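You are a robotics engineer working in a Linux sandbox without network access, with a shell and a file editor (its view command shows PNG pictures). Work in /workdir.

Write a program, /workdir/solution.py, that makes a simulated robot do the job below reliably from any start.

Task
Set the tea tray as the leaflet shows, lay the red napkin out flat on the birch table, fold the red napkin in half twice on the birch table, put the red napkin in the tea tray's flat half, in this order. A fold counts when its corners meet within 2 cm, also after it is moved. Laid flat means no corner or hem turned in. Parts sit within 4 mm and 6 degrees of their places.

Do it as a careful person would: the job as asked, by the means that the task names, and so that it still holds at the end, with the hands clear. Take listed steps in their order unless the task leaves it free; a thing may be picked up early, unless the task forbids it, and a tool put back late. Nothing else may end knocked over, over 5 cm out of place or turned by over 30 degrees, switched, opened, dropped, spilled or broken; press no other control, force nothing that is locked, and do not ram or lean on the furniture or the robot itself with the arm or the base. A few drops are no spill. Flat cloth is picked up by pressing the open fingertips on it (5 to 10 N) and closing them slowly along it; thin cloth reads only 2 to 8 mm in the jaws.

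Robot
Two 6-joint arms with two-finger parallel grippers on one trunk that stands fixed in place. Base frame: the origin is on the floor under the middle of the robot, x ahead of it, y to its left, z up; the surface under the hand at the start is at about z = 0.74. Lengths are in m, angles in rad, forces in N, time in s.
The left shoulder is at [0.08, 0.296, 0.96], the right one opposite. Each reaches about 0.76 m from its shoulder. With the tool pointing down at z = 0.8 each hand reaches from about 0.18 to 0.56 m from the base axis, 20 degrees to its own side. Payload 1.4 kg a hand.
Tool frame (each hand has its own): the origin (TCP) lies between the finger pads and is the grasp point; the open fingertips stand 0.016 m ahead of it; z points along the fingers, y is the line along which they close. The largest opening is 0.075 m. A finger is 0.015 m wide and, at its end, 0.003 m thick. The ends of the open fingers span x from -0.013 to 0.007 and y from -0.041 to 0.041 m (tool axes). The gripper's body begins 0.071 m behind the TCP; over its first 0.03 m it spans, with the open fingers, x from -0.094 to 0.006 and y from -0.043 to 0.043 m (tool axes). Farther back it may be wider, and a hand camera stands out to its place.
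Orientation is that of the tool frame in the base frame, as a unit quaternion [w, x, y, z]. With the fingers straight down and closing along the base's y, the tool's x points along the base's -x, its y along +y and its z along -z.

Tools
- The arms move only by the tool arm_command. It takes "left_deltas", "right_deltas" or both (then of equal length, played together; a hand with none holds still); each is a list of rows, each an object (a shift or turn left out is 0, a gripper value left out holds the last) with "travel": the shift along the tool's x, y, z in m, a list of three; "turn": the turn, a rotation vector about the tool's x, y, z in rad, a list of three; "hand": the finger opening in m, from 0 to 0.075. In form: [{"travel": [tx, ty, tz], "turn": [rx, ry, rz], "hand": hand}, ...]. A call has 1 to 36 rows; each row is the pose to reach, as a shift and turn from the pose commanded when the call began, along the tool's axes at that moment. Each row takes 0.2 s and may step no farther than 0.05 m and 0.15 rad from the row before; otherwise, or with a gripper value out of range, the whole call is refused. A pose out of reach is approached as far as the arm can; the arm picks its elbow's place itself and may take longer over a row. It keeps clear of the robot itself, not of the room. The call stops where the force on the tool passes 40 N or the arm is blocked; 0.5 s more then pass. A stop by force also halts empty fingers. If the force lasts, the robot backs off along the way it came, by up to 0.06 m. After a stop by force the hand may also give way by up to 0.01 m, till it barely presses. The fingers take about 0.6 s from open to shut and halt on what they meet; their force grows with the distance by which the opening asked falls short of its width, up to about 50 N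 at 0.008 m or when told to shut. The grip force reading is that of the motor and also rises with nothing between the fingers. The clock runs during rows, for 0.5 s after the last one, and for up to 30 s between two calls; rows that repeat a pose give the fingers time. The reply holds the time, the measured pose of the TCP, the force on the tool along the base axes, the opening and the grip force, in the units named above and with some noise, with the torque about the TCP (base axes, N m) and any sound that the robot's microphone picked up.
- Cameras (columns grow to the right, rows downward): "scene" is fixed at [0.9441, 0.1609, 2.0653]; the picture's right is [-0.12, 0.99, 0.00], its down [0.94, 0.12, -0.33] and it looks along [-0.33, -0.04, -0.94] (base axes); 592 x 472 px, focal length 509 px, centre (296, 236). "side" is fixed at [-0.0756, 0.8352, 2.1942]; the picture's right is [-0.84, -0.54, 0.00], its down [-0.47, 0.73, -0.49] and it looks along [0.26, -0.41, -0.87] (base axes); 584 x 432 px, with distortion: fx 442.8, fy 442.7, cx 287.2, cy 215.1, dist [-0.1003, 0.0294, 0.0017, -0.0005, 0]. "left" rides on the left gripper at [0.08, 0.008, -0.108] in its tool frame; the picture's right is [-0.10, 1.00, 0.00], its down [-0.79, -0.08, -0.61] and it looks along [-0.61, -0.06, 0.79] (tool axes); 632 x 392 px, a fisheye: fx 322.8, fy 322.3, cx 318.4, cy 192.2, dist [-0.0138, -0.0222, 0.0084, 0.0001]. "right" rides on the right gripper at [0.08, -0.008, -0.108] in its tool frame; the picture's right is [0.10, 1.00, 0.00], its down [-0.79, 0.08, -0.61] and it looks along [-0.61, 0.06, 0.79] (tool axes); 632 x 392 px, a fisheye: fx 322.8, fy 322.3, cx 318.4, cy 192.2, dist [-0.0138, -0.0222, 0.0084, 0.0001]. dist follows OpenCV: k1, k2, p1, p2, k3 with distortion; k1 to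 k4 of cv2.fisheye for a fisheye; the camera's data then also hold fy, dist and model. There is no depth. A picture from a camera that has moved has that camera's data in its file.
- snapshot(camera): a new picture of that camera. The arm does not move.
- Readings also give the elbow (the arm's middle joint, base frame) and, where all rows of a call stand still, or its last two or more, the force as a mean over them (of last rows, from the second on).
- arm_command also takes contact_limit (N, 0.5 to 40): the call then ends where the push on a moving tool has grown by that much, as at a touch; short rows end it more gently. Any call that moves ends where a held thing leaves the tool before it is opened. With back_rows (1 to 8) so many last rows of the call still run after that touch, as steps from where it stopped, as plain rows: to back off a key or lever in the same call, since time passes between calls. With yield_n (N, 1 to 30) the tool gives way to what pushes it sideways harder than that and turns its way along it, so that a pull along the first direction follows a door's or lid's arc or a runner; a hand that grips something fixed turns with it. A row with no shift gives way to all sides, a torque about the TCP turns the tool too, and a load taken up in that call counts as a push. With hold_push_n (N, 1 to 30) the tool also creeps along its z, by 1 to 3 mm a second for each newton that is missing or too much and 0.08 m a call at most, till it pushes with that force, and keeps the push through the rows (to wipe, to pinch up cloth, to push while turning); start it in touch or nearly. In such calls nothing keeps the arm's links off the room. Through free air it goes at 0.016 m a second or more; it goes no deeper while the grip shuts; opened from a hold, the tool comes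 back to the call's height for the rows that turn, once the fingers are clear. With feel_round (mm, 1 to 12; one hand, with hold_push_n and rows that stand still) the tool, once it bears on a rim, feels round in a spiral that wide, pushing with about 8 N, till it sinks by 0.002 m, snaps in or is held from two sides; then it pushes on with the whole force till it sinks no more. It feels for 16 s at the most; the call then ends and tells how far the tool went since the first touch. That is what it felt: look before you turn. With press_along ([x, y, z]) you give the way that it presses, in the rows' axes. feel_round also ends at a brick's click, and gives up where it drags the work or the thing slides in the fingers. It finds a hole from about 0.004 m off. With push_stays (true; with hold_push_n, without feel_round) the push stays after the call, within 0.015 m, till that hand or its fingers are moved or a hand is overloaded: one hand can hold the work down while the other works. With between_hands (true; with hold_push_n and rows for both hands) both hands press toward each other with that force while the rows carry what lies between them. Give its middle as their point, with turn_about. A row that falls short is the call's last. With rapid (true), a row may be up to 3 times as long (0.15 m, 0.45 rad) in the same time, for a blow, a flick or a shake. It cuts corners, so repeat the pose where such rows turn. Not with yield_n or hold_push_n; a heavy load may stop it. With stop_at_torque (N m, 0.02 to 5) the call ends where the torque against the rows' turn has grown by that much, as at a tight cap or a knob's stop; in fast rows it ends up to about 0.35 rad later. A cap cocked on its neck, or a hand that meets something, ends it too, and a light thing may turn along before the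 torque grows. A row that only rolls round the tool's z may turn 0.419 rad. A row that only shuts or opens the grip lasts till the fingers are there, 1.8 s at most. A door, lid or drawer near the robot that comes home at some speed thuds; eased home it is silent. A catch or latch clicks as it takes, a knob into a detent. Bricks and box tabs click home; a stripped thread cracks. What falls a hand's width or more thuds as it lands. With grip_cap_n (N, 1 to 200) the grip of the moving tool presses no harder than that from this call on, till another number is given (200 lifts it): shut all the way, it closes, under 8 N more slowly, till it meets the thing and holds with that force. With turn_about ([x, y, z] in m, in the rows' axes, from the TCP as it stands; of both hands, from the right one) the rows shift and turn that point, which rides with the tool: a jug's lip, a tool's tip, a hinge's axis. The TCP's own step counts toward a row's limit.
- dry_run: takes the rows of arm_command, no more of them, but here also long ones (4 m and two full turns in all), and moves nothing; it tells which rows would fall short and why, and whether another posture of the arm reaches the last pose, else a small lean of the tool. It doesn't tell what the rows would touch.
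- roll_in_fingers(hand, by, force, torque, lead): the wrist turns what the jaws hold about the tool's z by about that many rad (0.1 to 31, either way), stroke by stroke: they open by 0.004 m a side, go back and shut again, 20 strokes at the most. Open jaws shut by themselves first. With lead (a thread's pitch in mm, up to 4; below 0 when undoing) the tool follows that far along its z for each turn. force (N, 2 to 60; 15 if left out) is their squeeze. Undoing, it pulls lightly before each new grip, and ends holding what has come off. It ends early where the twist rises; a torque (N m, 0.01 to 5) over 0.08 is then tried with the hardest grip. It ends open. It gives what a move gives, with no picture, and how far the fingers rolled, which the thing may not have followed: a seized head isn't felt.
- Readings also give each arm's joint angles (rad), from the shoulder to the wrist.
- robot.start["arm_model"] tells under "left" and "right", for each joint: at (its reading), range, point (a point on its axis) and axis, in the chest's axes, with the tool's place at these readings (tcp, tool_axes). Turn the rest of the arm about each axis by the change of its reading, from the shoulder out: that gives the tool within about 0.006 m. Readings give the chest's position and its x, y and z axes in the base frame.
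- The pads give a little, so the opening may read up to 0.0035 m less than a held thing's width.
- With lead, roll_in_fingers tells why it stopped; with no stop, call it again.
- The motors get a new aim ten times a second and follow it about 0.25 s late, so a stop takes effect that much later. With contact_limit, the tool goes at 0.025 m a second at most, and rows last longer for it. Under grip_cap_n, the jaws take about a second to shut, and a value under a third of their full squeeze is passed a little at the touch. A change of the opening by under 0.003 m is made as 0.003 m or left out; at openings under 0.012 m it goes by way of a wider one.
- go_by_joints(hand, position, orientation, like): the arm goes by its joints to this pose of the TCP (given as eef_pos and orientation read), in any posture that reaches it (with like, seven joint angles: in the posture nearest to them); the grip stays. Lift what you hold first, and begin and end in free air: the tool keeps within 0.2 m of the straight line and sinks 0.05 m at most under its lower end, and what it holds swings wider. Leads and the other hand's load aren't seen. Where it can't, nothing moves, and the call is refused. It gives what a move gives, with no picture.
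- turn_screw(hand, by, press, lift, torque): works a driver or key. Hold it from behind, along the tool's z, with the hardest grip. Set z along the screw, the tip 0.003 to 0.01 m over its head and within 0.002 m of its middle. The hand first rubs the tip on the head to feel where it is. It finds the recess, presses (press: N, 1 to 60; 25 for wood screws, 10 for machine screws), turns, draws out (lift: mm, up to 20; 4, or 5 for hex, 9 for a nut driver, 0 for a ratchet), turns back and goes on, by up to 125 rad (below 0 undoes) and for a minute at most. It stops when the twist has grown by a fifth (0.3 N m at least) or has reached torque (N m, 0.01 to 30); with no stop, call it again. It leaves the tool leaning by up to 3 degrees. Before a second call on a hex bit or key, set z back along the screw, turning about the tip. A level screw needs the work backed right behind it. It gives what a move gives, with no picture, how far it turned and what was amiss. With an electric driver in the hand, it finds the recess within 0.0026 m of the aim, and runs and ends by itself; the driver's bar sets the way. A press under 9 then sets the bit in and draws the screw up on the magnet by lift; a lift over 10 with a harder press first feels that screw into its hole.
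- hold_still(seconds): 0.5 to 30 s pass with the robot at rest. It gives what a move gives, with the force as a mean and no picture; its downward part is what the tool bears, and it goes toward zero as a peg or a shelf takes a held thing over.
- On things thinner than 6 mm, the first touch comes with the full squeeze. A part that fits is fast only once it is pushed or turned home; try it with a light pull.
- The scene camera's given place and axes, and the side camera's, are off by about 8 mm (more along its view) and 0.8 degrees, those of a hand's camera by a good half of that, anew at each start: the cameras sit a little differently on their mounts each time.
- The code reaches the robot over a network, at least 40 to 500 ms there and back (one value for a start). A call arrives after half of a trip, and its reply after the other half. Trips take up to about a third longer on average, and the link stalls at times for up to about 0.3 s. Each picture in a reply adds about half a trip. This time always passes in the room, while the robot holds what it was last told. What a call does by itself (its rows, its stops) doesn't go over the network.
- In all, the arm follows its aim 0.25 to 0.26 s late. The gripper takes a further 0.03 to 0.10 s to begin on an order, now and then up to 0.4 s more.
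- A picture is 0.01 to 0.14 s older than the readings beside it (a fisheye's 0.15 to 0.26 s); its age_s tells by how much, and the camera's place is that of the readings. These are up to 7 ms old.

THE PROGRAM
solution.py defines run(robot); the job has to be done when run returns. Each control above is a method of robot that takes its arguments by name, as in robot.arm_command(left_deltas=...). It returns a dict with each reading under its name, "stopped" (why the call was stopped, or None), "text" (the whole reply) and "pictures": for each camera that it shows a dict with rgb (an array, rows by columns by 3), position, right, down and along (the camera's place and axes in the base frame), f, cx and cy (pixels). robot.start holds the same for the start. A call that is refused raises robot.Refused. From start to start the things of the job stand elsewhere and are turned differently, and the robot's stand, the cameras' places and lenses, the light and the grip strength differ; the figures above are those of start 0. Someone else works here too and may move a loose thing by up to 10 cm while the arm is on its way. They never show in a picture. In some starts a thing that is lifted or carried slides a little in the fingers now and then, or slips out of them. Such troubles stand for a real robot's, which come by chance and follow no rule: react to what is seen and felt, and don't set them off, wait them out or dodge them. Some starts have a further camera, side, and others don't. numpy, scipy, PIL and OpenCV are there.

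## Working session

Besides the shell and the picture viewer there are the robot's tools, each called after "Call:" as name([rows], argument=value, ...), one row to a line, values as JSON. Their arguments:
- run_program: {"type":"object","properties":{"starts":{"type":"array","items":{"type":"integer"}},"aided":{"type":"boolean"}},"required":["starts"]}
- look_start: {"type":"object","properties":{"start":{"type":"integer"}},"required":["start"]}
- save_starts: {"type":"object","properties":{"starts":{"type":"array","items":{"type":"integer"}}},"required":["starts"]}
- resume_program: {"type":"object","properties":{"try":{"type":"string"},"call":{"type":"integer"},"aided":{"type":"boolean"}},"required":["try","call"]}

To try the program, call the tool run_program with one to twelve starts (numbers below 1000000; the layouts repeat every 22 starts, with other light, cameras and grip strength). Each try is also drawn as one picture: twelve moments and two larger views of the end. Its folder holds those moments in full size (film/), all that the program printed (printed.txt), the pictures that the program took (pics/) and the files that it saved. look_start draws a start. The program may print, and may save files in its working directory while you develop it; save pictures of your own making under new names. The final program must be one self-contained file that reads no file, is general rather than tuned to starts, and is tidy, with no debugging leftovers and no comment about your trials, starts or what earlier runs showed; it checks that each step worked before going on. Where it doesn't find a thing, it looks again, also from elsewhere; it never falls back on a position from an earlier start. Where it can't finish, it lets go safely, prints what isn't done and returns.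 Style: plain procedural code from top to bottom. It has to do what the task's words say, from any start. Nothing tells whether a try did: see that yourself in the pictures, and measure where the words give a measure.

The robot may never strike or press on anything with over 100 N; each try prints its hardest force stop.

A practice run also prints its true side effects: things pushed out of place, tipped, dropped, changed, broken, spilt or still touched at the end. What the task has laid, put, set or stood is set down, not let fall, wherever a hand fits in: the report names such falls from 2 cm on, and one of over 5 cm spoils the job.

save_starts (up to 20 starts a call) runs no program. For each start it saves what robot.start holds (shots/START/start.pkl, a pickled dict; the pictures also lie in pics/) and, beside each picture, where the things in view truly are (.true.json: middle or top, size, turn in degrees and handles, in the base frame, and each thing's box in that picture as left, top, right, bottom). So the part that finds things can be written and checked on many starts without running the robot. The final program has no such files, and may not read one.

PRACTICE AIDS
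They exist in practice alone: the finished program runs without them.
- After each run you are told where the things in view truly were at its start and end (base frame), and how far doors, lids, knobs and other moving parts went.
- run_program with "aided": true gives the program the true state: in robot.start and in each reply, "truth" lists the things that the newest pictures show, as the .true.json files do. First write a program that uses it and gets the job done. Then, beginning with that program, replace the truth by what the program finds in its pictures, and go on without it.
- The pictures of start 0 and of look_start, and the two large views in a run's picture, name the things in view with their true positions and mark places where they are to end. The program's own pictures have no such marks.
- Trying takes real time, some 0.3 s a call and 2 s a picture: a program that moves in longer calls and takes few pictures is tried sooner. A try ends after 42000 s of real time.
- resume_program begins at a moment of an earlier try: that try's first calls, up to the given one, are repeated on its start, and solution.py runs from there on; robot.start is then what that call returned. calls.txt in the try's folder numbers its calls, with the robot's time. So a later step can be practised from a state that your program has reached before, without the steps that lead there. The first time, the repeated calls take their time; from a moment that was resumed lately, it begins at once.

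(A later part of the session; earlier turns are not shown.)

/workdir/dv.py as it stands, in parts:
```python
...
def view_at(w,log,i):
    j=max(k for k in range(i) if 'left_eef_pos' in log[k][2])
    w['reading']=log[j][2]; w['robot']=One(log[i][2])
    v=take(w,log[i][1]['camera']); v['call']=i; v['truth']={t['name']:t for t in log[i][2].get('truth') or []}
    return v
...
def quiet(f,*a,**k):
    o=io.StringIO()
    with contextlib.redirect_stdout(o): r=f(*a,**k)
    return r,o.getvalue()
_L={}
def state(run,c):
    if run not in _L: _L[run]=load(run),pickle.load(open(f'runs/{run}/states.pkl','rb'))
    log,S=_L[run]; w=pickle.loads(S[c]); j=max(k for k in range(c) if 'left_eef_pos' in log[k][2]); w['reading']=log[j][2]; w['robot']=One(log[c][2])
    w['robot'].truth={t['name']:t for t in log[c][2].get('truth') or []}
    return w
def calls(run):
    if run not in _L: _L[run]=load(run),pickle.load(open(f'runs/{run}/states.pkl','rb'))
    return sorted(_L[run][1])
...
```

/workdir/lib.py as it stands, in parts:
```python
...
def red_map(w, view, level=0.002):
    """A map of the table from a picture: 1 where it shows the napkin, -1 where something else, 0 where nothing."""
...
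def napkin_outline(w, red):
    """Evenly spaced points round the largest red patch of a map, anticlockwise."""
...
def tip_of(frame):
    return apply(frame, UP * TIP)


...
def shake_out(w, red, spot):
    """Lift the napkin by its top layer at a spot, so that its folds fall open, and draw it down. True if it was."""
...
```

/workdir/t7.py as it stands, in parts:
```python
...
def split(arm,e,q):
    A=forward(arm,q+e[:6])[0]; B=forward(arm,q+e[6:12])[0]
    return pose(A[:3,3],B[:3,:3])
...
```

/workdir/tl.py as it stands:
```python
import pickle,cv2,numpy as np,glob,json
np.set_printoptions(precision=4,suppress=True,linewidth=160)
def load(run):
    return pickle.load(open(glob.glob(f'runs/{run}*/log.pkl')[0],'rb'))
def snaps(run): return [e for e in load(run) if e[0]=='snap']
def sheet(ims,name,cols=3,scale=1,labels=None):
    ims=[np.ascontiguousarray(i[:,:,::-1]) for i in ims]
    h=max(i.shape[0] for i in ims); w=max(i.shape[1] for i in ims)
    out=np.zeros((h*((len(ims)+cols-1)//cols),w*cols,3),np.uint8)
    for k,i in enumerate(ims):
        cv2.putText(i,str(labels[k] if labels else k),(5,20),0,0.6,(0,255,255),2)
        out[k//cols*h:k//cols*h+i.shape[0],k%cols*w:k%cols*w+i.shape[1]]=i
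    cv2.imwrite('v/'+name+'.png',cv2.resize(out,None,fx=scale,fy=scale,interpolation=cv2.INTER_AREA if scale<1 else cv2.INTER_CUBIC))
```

```bash
cd /workdir && cat > t190.py <<'E'
from dv import *
import lib,dv
run='149_start517'; w=state(run,693); red,o=quiet(see_napkin,w)[0] if 0 else (None,None)
v=view_at(w,dv._L[run][0],693); red=red_map(w,v); o=napkin_outline(w,red)
lib.take_cloth=lambda w,red,routes,f:(print('routes',{h:len(r) for h,r in routes.items()}),True)[1]
lib.move_hands=lambda w,routes,*a,**k:(print('move',{h:[round(tip_of(f)[2],3) for f in r] for h,r in routes.items()}),True)[1]
lib.withdraw=lambda *a:0; lib.shot=lambda *a:0
print(lib.shake_out(w,red,o.mean(0)))
E
python3 t190.py; cp -r src src_bak29; cp solution.py final_v1.py
```

```text
  shake 1.0 {'r': [(75, 0), (75, 0)]}
routes {'right': 6}
move {'right': [np.float64(0.792), np.float64(0.948), np.float64(1.055)]}
move {'right': [np.float64(0.905), np.float64(0.755)]}
True
```

Call:
run_program(starts=[537,538,539,540,541,542,543,544,545,546,547,548])

```text
start 537: the program ran to its end; ended at 1595 s after 877 calls; force stops 0; side effects: none; picture: runs/150_start537/film.png
truly, at the start (base frame, m): wooden tea tray middle [0.502, 0.376, 0.751], turned -91.0 degrees; tea cup middle [0.284, 0.558, 0.784], turned 169.0 degrees; mint tea tin middle [0.285, 0.292, 0.778], turned 147.0 degrees; sugar pot middle [0.276, 0.215, 0.77], turned 24.0 degrees; tea infuser middle [0.315, 0.46, 0.775], turned -90.0 degrees; cup lid middle [0.266, 0.382, 0.761], turned -172.0 degrees; sugar pot lid middle [0.315, 0.127, 0.757], turned -90.0 degrees; red napkin middle [0.469, -0.254, 0.758], its own corners [[0.477, -0.165, 0.764], [0.503, -0.249, 0.741], [0.53, -0.391, 0.741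], [0.34, -0.208, 0.741]], 36% lying open; birch table top [0.63, 0.17, 0.74], turned -90.0 degrees; tea tray's flat half top [0.501, 0.3, 0.745], turned -91.0 degrees; drying board middle [0.315, 0.34, 0.744], turned -90.0 degrees
truly, at the end (base frame, m): wooden tea tray middle [0.502, 0.376, 0.751], turned -91.0 degrees; tea cup middle [0.452, 0.481, 0.781], turned 130.0 degrees; mint tea tin middle [0.558, 0.516, 0.775], turned -113.0 degrees; sugar pot middle [0.554, 0.438, 0.767], turned 103.0 degrees; tea infuser middle [0.451, 0.481, 0.8], turned -97.0 degrees; cup lid middle [0.451, 0.481, 0.835], turned -109.0 degrees; sugar pot lid middle [0.554, 0.438, 0.791], turned -48.0 degrees; red napkin middle [0.506, 0.305, 0.748], its own corners [[0.425, 0.242, 0.746], [0.423, 0.246, 0.746], [0.426, 0.239, 0.747], [0.426, 0.238, 0.748]], 26% lying open; birch table top [0.63, 0.17, 0.74], turned -90.0 degrees; tea tray's flat half top [0.501, 0.3, 0.745], turned -91.0 degrees; moisture meter middle [0.25, -0.617, 0.91], turned 90.0 degrees; copper watering jug middle [0.038, -0.681, 0.962], turned -70.0 degrees; drying board middle [0.315, 0.34, 0.744], turned -90.0 degrees; seedling tray middle [0.52, -0.66, 0.934], turned 90.0 degrees; soaking bowl middle [-0.17, -0.63, 0.928], turned 90.0 degrees

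start 538: the program ran to its end; ended at 1337 s after 844 calls; force stops 0; side effects: none; picture: runs/150_start538/film.png
truly, at the start (base frame, m): wooden tea tray middle [0.51, 0.38, 0.751], turned -90.0 degrees; tea cup middle [0.261, 0.623, 0.781], turned 161.0 degrees; mint tea tin middle [0.265, 0.33, 0.776], turned 120.0 degrees; sugar pot middle [0.368, 0.233, 0.767], turned -83.0 degrees; tea infuser middle [0.371, 0.626, 0.772], turned -72.0 degrees; cup lid middle [0.267, 0.42, 0.761], turned 122.0 degrees; sugar pot lid middle [0.294, 0.174, 0.757], turned -114.0 degrees; red napkin middle [0.37, -0.21, 0.757], its own corners [[0.397, -0.118, 0.757], [0.402, -0.218, 0.741], [0.412, -0.363, 0.741], [0.249, -0.178, 0.741]], 37% lying open; birch table top [0.63, 0.22, 0.74], turned -90.0 degrees; tea tray's flat half top [0.51, 0.304, 0.745], turned -90.0 degrees; drying board middle [0.315, 0.39, 0.744], turned -90.0 degrees
truly, at the end (base frame, m): wooden tea tray middle [0.51, 0.381, 0.751], turned -90.0 degrees; tea cup middle [0.46, 0.486, 0.781], turned 39.0 degrees; mint tea tin middle [0.562, 0.52, 0.775], turned 123.0 degrees; sugar pot middle [0.563, 0.443, 0.767], turned -56.0 degrees; tea infuser middle [0.46, 0.485, 0.8], turned -94.0 degrees; cup lid middle [0.459, 0.484, 0.835], turned 163.0 degrees; sugar pot lid middle [0.562, 0.444, 0.791], turned -27.0 degrees; red napkin middle [0.518, 0.305, 0.748], its own corners [[0.449, 0.228, 0.746], [0.44, 0.239, 0.749], [0.439, 0.237, 0.747], [0.441, 0.234, 0.746]], 26% lying open; birch table top [0.63, 0.22, 0.74], turned -90.0 degrees; tea tray's flat half top [0.51, 0.304, 0.745], turned -90.0 degrees; moisture meter middle [0.25, -0.567, 0.91], turned 90.0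 degrees; copper watering jug middle [0.038, -0.631, 0.962], turned -70.0 degrees; drying board middle [0.315, 0.39, 0.744], turned -90.0 degrees; seedling tray middle [0.52, -0.61, 0.934], turned 90.0 degrees; soaking bowl middle [-0.17, -0.58, 0.928], turned 90.0 degrees; seed jar lid middle [-0.09, -0.75, 0.984], turned 90.0 degrees

start 539: the program ran to its end; ended at 1118 s after 742 calls; force stops 0; side effects: none; picture: runs/150_start539/film.png
truly, at the start (base frame, m): wooden tea tray middle [0.612, 0.294, 0.751], turned -97.0 degrees; tea cup middle [0.397, 0.529, 0.784], turned -122.0 degrees; mint tea tin middle [0.415, 0.234, 0.778], turned -90.0 degrees; sugar pot middle [0.365, 0.141, 0.768], turned -121.0 degrees; tea infuser middle [0.385, 0.414, 0.775], turned -2.0 degrees; cup lid middle [0.425, 0.322, 0.763], turned 83.0 degrees; sugar pot lid middle [0.361, 0.062, 0.753], turned 37.0 degrees; red napkin middle [0.515, -0.267, 0.757], its own corners [[0.525, -0.187, 0.763], [0.565, -0.271, 0.741], [0.558, -0.402, 0.741], [0.401, -0.204, 0.741]], 37% lying open; birch table top [0.73, 0.12, 0.74], turned -90.0 degrees; tea tray's flat half top [0.603, 0.218, 0.745], turned -97.0 degrees; drying board middle [0.415, 0.29, 0.744], turned -90.0 degrees
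truly, at the end (base frame, m): wooden tea tray middle [0.613, 0.294, 0.751], turned -97.0 degrees; tea cup middle [0.574, 0.404, 0.781], turned -145.0 degrees; mint tea tin middle [0.684, 0.427, 0.775], turned -68.0 degrees; sugar pot middle [0.674, 0.348, 0.767], turned -49.0 degrees; tea infuser middle [0.573, 0.404, 0.8], turned -10.0 degrees; cup lid middle [0.572, 0.403, 0.835], turned 90.0 degrees; sugar pot lid middle [0.674, 0.348, 0.791], turned 77.0 degrees; red napkin middle [0.63, 0.231, 0.749], its own corners [[0.543, 0.161, 0.746], [0.549, 0.192, 0.753], [0.546, 0.184, 0.748], [0.541, 0.163, 0.746]], 27% lying open; birch table top [0.73, 0.12, 0.74], turned -90.0 degrees; tea tray's flat half top [0.603, 0.218, 0.745], turned -97.0 degrees; moisture meter middle [0.35, -0.667, 0.91], turned 90.0 degrees; copper watering jug middle [0.138, -0.731, 0.962], turned -70.0 degrees; soaking bowl middle [-0.07, -0.68, 0.928], turned 90.0 degrees; drying board middle [0.415, 0.29, 0.744], turned -90.0 degrees

start 540: the program ran to its end; ended at 1263 s after 836 calls; force stops 0; side effects: none; picture: runs/150_start540/film.png
truly, at the start (base frame, m): wooden tea tray middle [0.563, 0.294, 0.751], turned -92.0 degrees; tea cup middle [0.417, 0.553, 0.781], turned -53.0 degrees; mint tea tin middle [0.342, 0.226, 0.778], turned -7.0 degrees; sugar pot middle [0.313, 0.157, 0.767], turned -17.0 degrees; tea infuser middle [0.391, 0.425, 0.775], turned 56.0 degrees; cup lid middle [0.365, 0.32, 0.763], turned -90.0 degrees; sugar pot lid middle [0.315, 0.083, 0.754], turned 167.0 degrees; red napkin middle [0.453, -0.322, 0.757], its own corners [[0.495, -0.206, 0.766], [0.474, -0.309, 0.741], [0.489, -0.489, 0.741], [0.329, -0.26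, 0.741]], 38% lying open; birch table top [0.68, 0.12, 0.74], turned -90.0 degrees; tea tray's flat half top [0.56, 0.218, 0.745], turned -92.0 degrees; drying board middle [0.365, 0.29, 0.744], turned -90.0 degrees
truly, at the end (base frame, m): wooden tea tray middle [0.563, 0.294, 0.751], turned -92.0 degrees; tea cup middle [0.514, 0.399, 0.781], turned -76.0 degrees; mint tea tin middle [0.621, 0.432, 0.775], turned 36.0 degrees; sugar pot middle [0.617, 0.354, 0.767], turned 64.0 degrees; tea infuser middle [0.513, 0.399, 0.8], turned 47.0 degrees; cup lid middle [0.513, 0.399, 0.835], turned -82.0 degrees; sugar pot lid middle [0.616, 0.354, 0.791], turned -42.0 degrees; red napkin middle [0.566, 0.227, 0.748], its own corners [[0.48, 0.167, 0.749], [0.479, 0.169, 0.747], [0.483, 0.16, 0.747], [0.49, 0.155, 0.746]], 27% lying open; birch table top [0.68, 0.12, 0.74], turned -90.0 degrees; tea tray's flat half top [0.561, 0.218, 0.745], turned -92.0 degrees; moisture meter middle [0.3, -0.667, 0.91], turned 90.0 degrees; copper watering jug middle [0.088, -0.731, 0.962], turned -70.0 degrees; drying board middle [0.365, 0.29, 0.744], turned -90.0 degrees; soaking bowl middle [-0.12, -0.68, 0.928], turned 90.0 degrees; seedling tray middle [0.57, -0.71, 0.934], turned 90.0 degrees

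start 541: the program ran to its end; ended at 1117 s after 649 calls; force stops 0; side effects: none; picture: runs/150_start541/film.png
truly, at the start (base frame, m): wooden tea tray middle [0.569, 0.284, 0.751], turned -89.0 degrees; tea cup middle [0.348, 0.529, 0.784], turned -12.0 degrees; mint tea tin middle [0.327, 0.224, 0.778], turned -50.0 degrees; sugar pot middle [0.365, 0.154, 0.77], turned -90.0 degrees; tea infuser middle [0.397, 0.416, 0.775], turned -113.0 degrees; cup lid middle [0.375, 0.31, 0.763], turned 5.0 degrees; sugar pot lid middle [0.365, 0.077, 0.757], turned -90.0 degrees; red napkin middle [0.477, -0.283, 0.757], its own corners [[0.556, -0.195, 0.752], [0.523, -0.302, 0.741], [0.476, -0.438, 0.761], [0.379, -0.205, 0.741]], 37% lying open; birch table top [0.68, 0.12, 0.74], turned -90.0 degrees; tea tray's flat half top [0.569, 0.207, 0.745], turned -89.0 degrees; drying board middle [0.365, 0.29, 0.744], turned -90.0 degrees
truly, at the end (base frame, m): wooden tea tray middle [0.569, 0.284, 0.751], turned -89.0 degrees; tea cup middle [0.515, 0.388, 0.781], turned -40.0 degrees; mint tea tin middle [0.621, 0.424, 0.775], turned 9.0 degrees; sugar pot middle [0.621, 0.346, 0.767], turned -59.0 degrees; tea infuser middle [0.515, 0.387, 0.8], turned -121.0 degrees; cup lid middle [0.514, 0.387, 0.835], turned 13.0 degrees; sugar pot lid middle [0.622, 0.346, 0.791], turned -50.0 degrees; red napkin middle [0.577, 0.222, 0.748], its own corners [[0.498, 0.15, 0.746], [0.509, 0.155, 0.756], [0.497, 0.152, 0.747], [0.495, 0.153, 0.747]], 26% lying open; birch table top [0.68, 0.12, 0.74], turned -90.0 degrees; tea tray's flat half top [0.57, 0.207, 0.745], turned -89.0 degrees; moisture meter middle [0.3, -0.667, 0.91], turned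 90.0 degrees; copper watering jug middle [0.088, -0.731, 0.962], turned -70.0 degrees; drying board middle [0.365, 0.29, 0.744], turned -90.0 degrees; soaking bowl middle [-0.12, -0.68, 0.928], turned 90.0 degrees; seedling tray middle [0.57, -0.71, 0.934], turned 90.0 degrees

start 542: the program ran to its end; ended at 1029 s after 686 calls; force stops 0; side effects: none; picture: runs/150_start542/film.png
truly, at the start (base frame, m): wooden tea tray middle [0.56, 0.38, 0.751], turned -90.0 degrees; tea cup middle [0.343, 0.626, 0.784], turned -107.0 degrees; mint tea tin middle [0.335, 0.328, 0.778], turned -161.0 degrees; sugar pot middle [0.333, 0.254, 0.77], turned -14.0 degrees; tea infuser middle [0.329, 0.514, 0.775], turned -78.0 degrees; cup lid middle [0.396, 0.416, 0.763], turned -23.0 degrees; sugar pot lid middle [0.365, 0.177, 0.757], turned -90.0 degrees; red napkin middle [0.46, -0.17, 0.758], its own corners [[0.498, -0.087, 0.764], [0.492, -0.185, 0.741], [0.463, -0.328, 0.763], [0.351, -0.099, 0.741]], 37% lying open; birch table top [0.68, 0.22, 0.74], turned -90.0 degrees; tea tray's flat half top [0.56, 0.304, 0.745], turned -90.0 degrees; drying board middle [0.365, 0.39, 0.744], turned -90.0 degrees
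truly, at the end (base frame, m): wooden tea tray middle [0.56, 0.38, 0.751], turned -90.0 degrees; tea cup middle [0.507, 0.484, 0.781], turned -135.0 degrees; mint tea tin middle [0.613, 0.521, 0.775], turned 170.0 degrees; sugar pot middle [0.611, 0.443, 0.767], turned 36.0 degrees; tea infuser middle [0.507, 0.484, 0.8], turned -95.0 degrees; cup lid middle [0.507, 0.484, 0.835], turned -21.0 degrees; sugar pot lid middle [0.61, 0.444, 0.791], turned -57.0 degrees; red napkin middle [0.569, 0.299, 0.748], its own corners [[0.503, 0.214, 0.746], [0.504, 0.226, 0.752], [0.498, 0.223, 0.748], [0.502, 0.218, 0.748]], 27% lying open; birch table top [0.68, 0.22, 0.74], turned -90.0 degrees; tea tray's flat half top [0.56, 0.304, 0.745], turned -90.0 degrees; moisture meter middle [0.3, -0.567, 0.91], turned 90.0 degrees; copper watering jug middle [0.088, -0.631, 0.962], turned -70.0 degrees; drying board middle [0.365, 0.39, 0.744], turned -90.0 degrees; seedling tray middle [0.57, -0.61, 0.934], turned 90.0 degrees

start 543: the program ran to its end; ended at 1090 s after 648 calls; force stops 0; side effects: none; picture: runs/150_start543/film.png
truly, at the start (base frame, m): wooden tea tray middle [0.521, 0.302, 0.751], turned -89.0 degrees; tea cup middle [0.311, 0.53, 0.784], turned -168.0 degrees; mint tea tin middle [0.315, 0.234, 0.778], turned -90.0 degrees; sugar pot middle [0.315, 0.154, 0.77], turned -90.0 degrees; tea infuser middle [0.28, 0.407, 0.775], turned -37.0 degrees; cup lid middle [0.279, 0.306, 0.763], turned -10.0 degrees; sugar pot lid middle [0.315, 0.077, 0.757], turned -90.0 degrees; red napkin middle [0.459, -0.304, 0.758], its own corners [[0.457, -0.199, 0.761], [0.507, -0.289, 0.741], [0.547, -0.42, 0.741], [0.343, -0.276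, 0.741]], 34% lying open; birch table top [0.63, 0.12, 0.74], turned -90.0 degrees; tea tray's flat half top [0.523, 0.226, 0.745], turned -89.0 degrees; drying board middle [0.315, 0.29, 0.744], turned -90.0 degrees
truly, at the end (base frame, m): wooden tea tray middle [0.521, 0.302, 0.751], turned -89.0 degrees; tea cup middle [0.466, 0.405, 0.781], turned 164.0 degrees; mint tea tin middle [0.571, 0.443, 0.775], turned -30.0 degrees; sugar pot middle [0.571, 0.363, 0.767], turned -54.0 degrees; tea infuser middle [0.465, 0.405, 0.8], turned -78.0 degrees; cup lid middle [0.464, 0.404, 0.835], turned 63.0 degrees; sugar pot lid middle [0.57, 0.363, 0.791], turned -43.0 degrees; red napkin middle [0.534, 0.219, 0.747], its own corners [[0.474, 0.132, 0.746], [0.479, 0.136, 0.749], [0.47, 0.136, 0.747], [0.472, 0.132, 0.746]], 26% lying open; birch table top [0.63, 0.12, 0.74], turned -90.0 degrees; tea tray's flat half top [0.523, 0.226, 0.745], turned -89.0 degrees; moisture meter middle [0.25, -0.667, 0.91], turned 90.0 degrees; copper watering jug middle [0.038, -0.731, 0.962], turned -70.0 degrees; drying board middle [0.315, 0.29, 0.744], turned -90.0 degrees; seedling tray middle [0.52, -0.71, 0.934], turned 90.0 degrees

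start 544: the program ran to its end; ended at 1124 s after 698 calls; force stops 0; side effects: none; picture: runs/150_start544/film.png
truly, at the start (base frame, m): wooden tea tray middle [0.567, 0.345, 0.751], turned -92.0 degrees; tea cup middle [0.346, 0.582, 0.784], turned 22.0 degrees; mint tea tin middle [0.389, 0.28, 0.778], turned -134.0 degrees; sugar pot middle [0.404, 0.207, 0.77], turned -3.0 degrees; tea infuser middle [0.309, 0.482, 0.772], turned 103.0 degrees; cup lid middle [0.335, 0.383, 0.763], turned -16.0 degrees; sugar pot lid middle [0.365, 0.127, 0.757], turned -90.0 degrees; red napkin middle [0.479, -0.256, 0.761], its own corners [[0.551, -0.165, 0.753], [0.498, -0.248, 0.741], [0.519, -0.4, 0.768], [0.386, -0.196, 0.741]], 32% lying open; birch table top [0.68, 0.17, 0.74], turned -90.0 degrees; tea tray's flat half top [0.565, 0.269, 0.745], turned -92.0 degrees; drying board middle [0.365, 0.34, 0.744], turned -90.0 degrees
truly, at the end (base frame, m): wooden tea tray middle [0.567, 0.345, 0.751], turned -92.0 degrees; tea cup middle [0.518, 0.45, 0.781], turned -6.0 degrees; mint tea tin middle [0.626, 0.484, 0.775], turned -113.0 degrees; sugar pot middle [0.621, 0.404, 0.767], turned 22.0 degrees; tea infuser middle [0.518, 0.45, 0.8], turned 41.0 degrees; cup lid middle [0.519, 0.45, 0.835], turned -16.0 degrees; sugar pot lid middle [0.621, 0.405, 0.791], turned -49.0 degrees; red napkin middle [0.565, 0.264, 0.748], its own corners [[0.492, 0.187, 0.746], [0.486, 0.2, 0.751], [0.482, 0.199, 0.747], [0.485, 0.193, 0.746]], 27% lying open; birch table top [0.68, 0.17, 0.74], turned -90.0 degrees; tea tray's flat half top [0.565, 0.269, 0.745], turned -92.0 degrees; moisture meter middle [0.3, -0.617, 0.91], turned 90.0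 degrees; copper watering jug middle [0.088, -0.681, 0.962], turned -70.0 degrees; drying board middle [0.365, 0.34, 0.744], turned -90.0 degrees; seedling tray middle [0.57, -0.66, 0.934], turned 90.0 degrees

start 545: the program ran to its end; ended at 1973 s after 1092 calls; force stops 0; side effects: desk napkin on the floor; picture: runs/150_start545/film.png
truly, at the start (base frame, m): wooden tea tray middle [0.512, 0.348, 0.751], turned -92.0 degrees; tea cup middle [0.369, 0.578, 0.781], turned 4.0 degrees; mint tea tin middle [0.348, 0.274, 0.778], turned 120.0 degrees; sugar pot middle [0.283, 0.195, 0.77], turned -26.0 degrees; tea infuser middle [0.308, 0.497, 0.775], turned -91.0 degrees; cup lid middle [0.315, 0.37, 0.763], turned -90.0 degrees; sugar pot lid middle [0.266, 0.117, 0.754], turned 129.0 degrees; red napkin middle [0.385, -0.263, 0.759], its own corners [[0.43, -0.159, 0.754], [0.407, -0.272, 0.741], [0.399, -0.417, 0.764], [0.332, -0.197, 0.741]], 30% lying open; birch table top [0.63, 0.17, 0.74], turned -90.0 degrees; tea tray's flat half top [0.509, 0.271, 0.745], turned -92.0 degrees; drying board middle [0.315, 0.34, 0.744], turned -90.0 degrees; tea tray leaflet middle [0.751, 0.255, 0.873], turned -90.0 degrees
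truly, at the end (base frame, m): wooden tea tray middle [0.512, 0.348, 0.751], turned -92.0 degrees; tea cup middle [0.461, 0.452, 0.781], turned -17.0 degrees; mint tea tin middle [0.567, 0.485, 0.775], turned 160.0 degrees; sugar pot middle [0.565, 0.408, 0.767], turned 53.0 degrees; tea infuser middle [0.461, 0.452, 0.8], turned -109.0 degrees; cup lid middle [0.46, 0.451, 0.835], turned -84.0 degrees; sugar pot lid middle [0.565, 0.409, 0.791], turned 157.0 degrees; red napkin middle [0.245, -0.177, 0.017], its own corners [[0.314, -0.003, 0.003], [0.144, -0.196, 0.046], [0.293, -0.346, 0.007], [0.284, -0.184, 0.001]], 49% lying open; birch table top [0.63, 0.17, 0.74], turned -90.0 degrees; tea tray's flat half top [0.509, 0.271, 0.745], turned -92.0 degrees; moisture meter middle [0.25, -0.617, 0.91], turned 90.0 degrees; copper watering jug middle [0.038, -0.681, 0.962], turned -70.0 degrees; drying board middle [0.315, 0.34, 0.744], turned -90.0 degrees; seedling tray middle [0.52, -0.66, 0.934], turned 90.0 degrees; soaking bowl middle [-0.17, -0.63, 0.928], turned 90.0 degrees
Stopped: the napkin is nowhere to be seen on the table. Not done: lay the napkin flat, fold it in half, fold it in half again, put it in the tray.

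start 546: the program ran to its end; ended at 1066 s after 681 calls; force stops 0; side effects: none; picture: runs/150_start546/film.png
truly, at the start (base frame, m): wooden tea tray middle [0.51, 0.28, 0.751], turned -90.0 degrees; tea cup middle [0.28, 0.523, 0.784], turned -36.0 degrees; mint tea tin middle [0.287, 0.224, 0.778], turned 73.0 degrees; sugar pot middle [0.367, 0.229, 0.767], turned -149.0 degrees; tea infuser middle [0.277, 0.395, 0.775], turned -7.0 degrees; cup lid middle [0.315, 0.32, 0.763], turned -90.0 degrees; sugar pot lid middle [0.279, 0.072, 0.757], turned -150.0 degrees; red napkin middle [0.372, -0.266, 0.76], its own corners [[0.409, -0.164, 0.755], [0.388, -0.269, 0.741], [0.401, -0.412, 0.77], [0.314, -0.208, 0.741]], 30% lying open; birch table top [0.63, 0.12, 0.74], turned -90.0 degrees; tea tray's flat half top [0.51, 0.204, 0.745], turned -90.0 degrees; drying board middle [0.315, 0.29, 0.744], turned -90.0 degrees
truly, at the end (base frame, m): wooden tea tray middle [0.51, 0.28, 0.751], turned -90.0 degrees; tea cup middle [0.457, 0.384, 0.781], turned -85.0 degrees; mint tea tin middle [0.562, 0.42, 0.775], turned 149.0 degrees; sugar pot middle [0.561, 0.342, 0.767], turned -132.0 degrees; tea infuser middle [0.456, 0.384, 0.8], turned -64.0 degrees; cup lid middle [0.455, 0.384, 0.835], turned -82.0 degrees; sugar pot lid middle [0.56, 0.343, 0.791], turned -89.0 degrees; red napkin middle [0.517, 0.203, 0.748], its own corners [[0.446, 0.125, 0.746], [0.458, 0.122, 0.75], [0.449, 0.125, 0.747], [0.445, 0.125, 0.746]], 26% lying open; birch table top [0.63, 0.12, 0.74], turned -90.0 degrees; tea tray's flat half top [0.51, 0.204, 0.745], turned -90.0 degrees; moisture meter middle [0.25, -0.667, 0.91], turned 90.0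 degrees; copper watering jug middle [0.038, -0.731, 0.962], turned -70.0 degrees; drying board middle [0.315, 0.29, 0.744], turned -90.0 degrees; seedling tray middle [0.52, -0.71, 0.934], turned 90.0 degrees

start 547: the program ran to its end; ended at 1080 s after 704 calls; force stops 0; side effects: none; picture: runs/150_start547/film.png
truly, at the start (base frame, m): wooden tea tray middle [0.569, 0.386, 0.751], turned -89.0 degrees; tea cup middle [0.392, 0.622, 0.784], turned 116.0 degrees; mint tea tin middle [0.386, 0.323, 0.778], turned -13.0 degrees; sugar pot middle [0.308, 0.314, 0.766], turned -29.0 degrees; tea infuser middle [0.347, 0.53, 0.775], turned -67.0 degrees; cup lid middle [0.317, 0.448, 0.761], turned -91.0 degrees; sugar pot lid middle [0.403, 0.227, 0.757], turned -162.0 degrees; red napkin middle [0.453, -0.169, 0.757], its own corners [[0.474, -0.061, 0.75], [0.472, -0.166, 0.74], [0.53, -0.309, 0.767], [0.334, -0.137, 0.741]], 35% lying open; birch table top [0.68, 0.22, 0.74], turned -90.0 degrees; tea tray's flat half top [0.57, 0.31, 0.745], turned -89.0 degrees; drying board middle [0.365, 0.39, 0.744], turned -90.0 degrees
truly, at the end (base frame, m): wooden tea tray middle [0.569, 0.386, 0.751], turned -89.0 degrees; tea cup middle [0.514, 0.489, 0.781], turned 95.0 degrees; mint tea tin middle [0.62, 0.527, 0.775], turned 5.0 degrees; sugar pot middle [0.62, 0.447, 0.767], turned 57.0 degrees; tea infuser middle [0.515, 0.489, 0.8], turned -82.0 degrees; cup lid middle [0.516, 0.489, 0.835], turned -144.0 degrees; sugar pot lid middle [0.62, 0.448, 0.791], turned -135.0 degrees; red napkin middle [0.572, 0.302, 0.748], its own corners [[0.498, 0.225, 0.746], [0.507, 0.224, 0.751], [0.501, 0.222, 0.747], [0.497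, 0.229, 0.746]], 26% lying open; birch table top [0.68, 0.22, 0.74], turned -90.0 degrees; tea tray's flat half top [0.571, 0.31, 0.745], turned -89.0 degrees; moisture meter middle [0.3, -0.567, 0.91], turned 90.0 degrees; copper watering jug middle [0.088, -0.631, 0.962], turned -70.0 degrees; drying board middle [0.368, 0.39, 0.744], turned -90.0 degrees; seedling tray middle [0.57, -0.61, 0.934], turned 90.0 degrees; soaking bowl middle [-0.12, -0.58, 0.928], turned 90.0 degrees; seed jar lid middle [-0.04, -0.75, 0.984], turned 90.0 degrees

start 548: the program ran to its end; ended at 1297 s after 826 calls; force stops 0; side effects: none; picture: runs/150_start548/film.png
truly, at the start (base frame, m): wooden tea tray middle [0.568, 0.291, 0.751], turned -92.0 degrees; tea cup middle [0.363, 0.521, 0.784], turned 32.0 degrees; mint tea tin middle [0.365, 0.234, 0.778], turned -90.0 degrees; sugar pot middle [0.336, 0.152, 0.77], turned -163.0 degrees; tea infuser middle [0.399, 0.413, 0.775], turned 170.0 degrees; cup lid middle [0.344, 0.319, 0.763], turned -148.0 degrees; sugar pot lid middle [0.365, 0.077, 0.757], turned -90.0 degrees; red napkin middle [0.426, -0.322, 0.758], its own corners [[0.483, -0.221, 0.753], [0.465, -0.342, 0.741], [0.438, -0.483, 0.743], [0.309, -0.253, 0.741]], 35% lying open; birch table top [0.68, 0.12, 0.74], turned -90.0 degrees; tea tray's flat half top [0.565, 0.215, 0.745], turned -92.0 degrees; drying board middle [0.365, 0.29, 0.744], turned -90.0 degrees
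truly, at the end (base frame, m): wooden tea tray middle [0.568, 0.291, 0.751], turned -92.0 degrees; tea cup middle [0.519, 0.397, 0.781], turned 7.0 degrees; mint tea tin middle [0.626, 0.429, 0.775], turned -64.0 degrees; sugar pot middle [0.623, 0.349, 0.767], turned -114.0 degrees; cup lid middle [0.518, 0.397, 0.835], turned -147.0 degrees; sugar pot lid middle [0.622, 0.348, 0.791], turned -48.0 degrees; red napkin middle [0.578, 0.214, 0.748], its own corners [[0.506, 0.143, 0.746], [0.502, 0.146, 0.749], [0.495, 0.147, 0.747], [0.496, 0.147, 0.746]], 26% lying open; birch table top [0.68, 0.12, 0.74], turned -90.0 degrees; tea tray's flat half top [0.565, 0.215, 0.745], turned -92.0 degrees; moisture meter middle [0.3, -0.667, 0.91], turned 90.0 degrees; copper watering jug middle [0.088, -0.731, 0.962], turned -70.0 degrees; drying board middle [0.365, 0.29, 0.744], turned -90.0 degrees; soaking bowl middle [-0.12, -0.68, 0.928], turned 90.0 degrees; seedling tray middle [0.57, -0.71, 0.934], turned 90.0 degrees
```

```bash
cd /workdir; ls runs/150_start545 runs/150_start545/film; ls runs/150_start545/pics | wc -l; cat > fin.py <<'E'
import numpy as np
from scipy.spatial.distance import pdist
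C={537:[[0.425, 0.242, 0.746], [0.423, 0.246, 0.746], [0.426, 0.239, 0.747], [0.426, 0.238, 0.748]],
538:[[0.449, 0.228, 0.746], [0.44, 0.239, 0.749], [0.439, 0.237, 0.747], [0.441, 0.234, 0.746]],
539:[[0.543, 0.161, 0.746], [0.549, 0.192, 0.753], [0.546, 0.184, 0.748], [0.541, 0.163, 0.746]],
540:[[0.48, 0.167, 0.749], [0.479, 0.169, 0.747], [0.483, 0.16, 0.747], [0.49, 0.155, 0.746]],
541:[[0.498, 0.15, 0.746], [0.509, 0.155, 0.756], [0.497, 0.152, 0.747], [0.495, 0.153, 0.747]],
542:[[0.503, 0.214, 0.746], [0.504, 0.226, 0.752], [0.498, 0.223, 0.748], [0.502, 0.218, 0.748]],
543:[[0.474, 0.132, 0.746], [0.479, 0.136, 0.749], [0.47, 0.136, 0.747], [0.472, 0.132, 0.746]],
544:[[0.492, 0.187, 0.746], [0.486, 0.2, 0.751], [0.482, 0.199, 0.747], [0.485, 0.193, 0.746]],
546:[[0.446, 0.125, 0.746], [0.458, 0.122, 0.75], [0.449, 0.125, 0.747], [0.445, 0.125, 0.746]],
547:[[0.498, 0.225, 0.746], [0.507, 0.224, 0.751], [0.501, 0.222, 0.747], [0.497, 0.229, 0.746]],
548:[[0.506, 0.143, 0.746], [0.502, 0.146, 0.749], [0.495, 0.147, 0.747], [0.496, 0.147, 0.746]]}
for k,c in C.items(): print(k,round(pdist(c).max()*1000,1),end='; ')
E
python3 fin.py; ls runs/150_start545/pics | grep scene.png | tr '\n' ' '
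```

```text
runs/150_start545:
calls.txt
film
film.png
pics
printed.txt
solution.py

runs/150_start545/film:
00_0s.png
01_92s.png
02_230s.png
03_441s.png
04_744s.png
05_970s.png
06_1203s.png
07_1423s.png
08_1541s.png
09_1640s.png
10_1808s.png
11_1973s.png
410
537 8.8; 538 14.5; 539 32.3; 540 17.8; 541 16.8; 542 13.5; 543 9.2; 544 15.7; 546 13.9; 547 12.2; 548 11.7; 000_scene.png 002_scene.png 1031_scene.png 1058_scene.png 1073_scene.png 1089_scene.png 582_scene.png 597_scene.png 614_scene.png 629_scene.png 660_scene.png 668_scene.png 683_scene.png 699_scene.png 714_scene.png 745_scene.png 752_scene.png 767_scene.png 782_scene.png 797_scene.png 828_scene.png 835_scene.png 853_scene.png 870_scene.png 872_scene.png 890_scene.png 920_scene.png 927_scene.png 943_scene.png 958_scene.png 974_scene.png 989_scene.png 993_scene.png 
```

View /workdir/runs/150_start545/film.png

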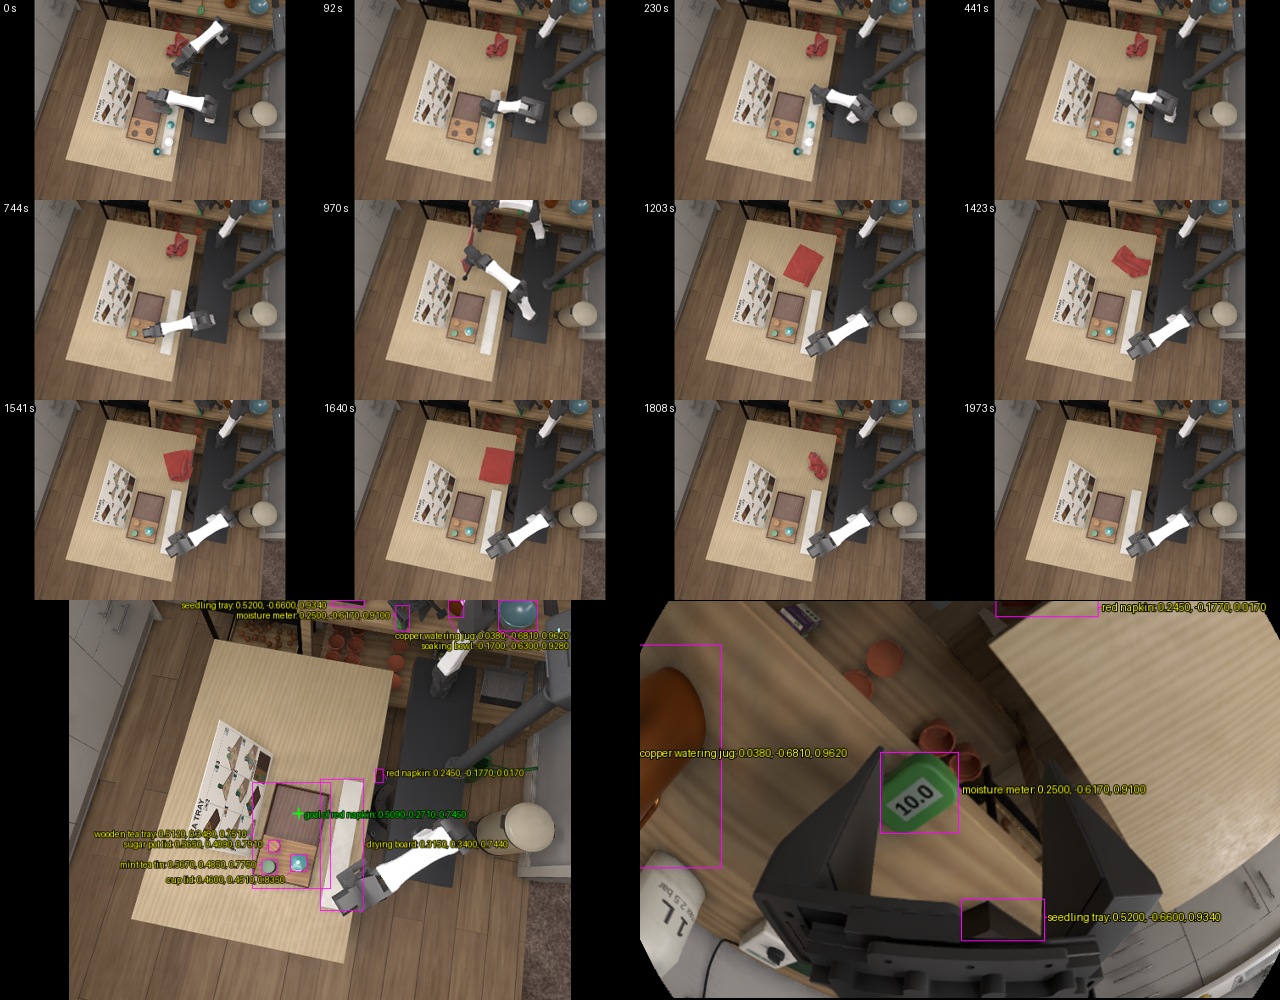

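```bash
cd /workdir && cat > t191.py <<'E'
# t191.py RUN_startK cols scale [from to]: top views of the scene pictures of a final-build try
import sys,glob,json,cv2,numpy as np
from tl import sheet
ims=[];L=[]
for run in sys.argv[1].split(','):
    d='runs/'+run; T={int(l.split()[0]):l.split()[1] for l in open(d+'/calls.txt')}
    cam=json.load(open(d+'/pics/000_scene.json'))
    fs=sorted(glob.glob(d+'/pics/*_scene.png'),key=lambda f:int(f.split('/')[-1].split('_')[0]))[2:]
    if len(sys.argv)>4: fs=fs[int(sys.argv[4]):int(sys.argv[5]) if len(sys.argv)>5 else None]
    X,Y=np.meshgrid(np.arange(.78,.22,-.0014),np.arange(.05,-.55,-.0014),indexing='ij')
    for f in fs:
        c=int(f.split('/')[-1].split('_')[0]); last=f==fs[-1] and len(sys.argv)<6
        P=np.dstack([X,Y+.45*last,X*0+.745])-cam['position']; z=P@cam['along']
        u,v=cam['cx']+cam['f']*(P@cam['right'])/z,cam['cy']+cam['f']*(P@cam['down'])/z
        im=cv2.remap(cv2.imread(f)[:,:,::-1],np.float32(u),np.float32(v),cv2.INTER_CUBIC)
        ims.append(np.uint8(np.clip(255*(im/np.percentile(im,99))**1.4,0,255))); L.append(f'{run[-3:]} {c} {T.get(c)}')
sheet(ims,'a',int(sys.argv[2]),float(sys.argv[3]),L)
E
python3 t191.py 150_start545 8 .55
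```

```text
(no output)
```

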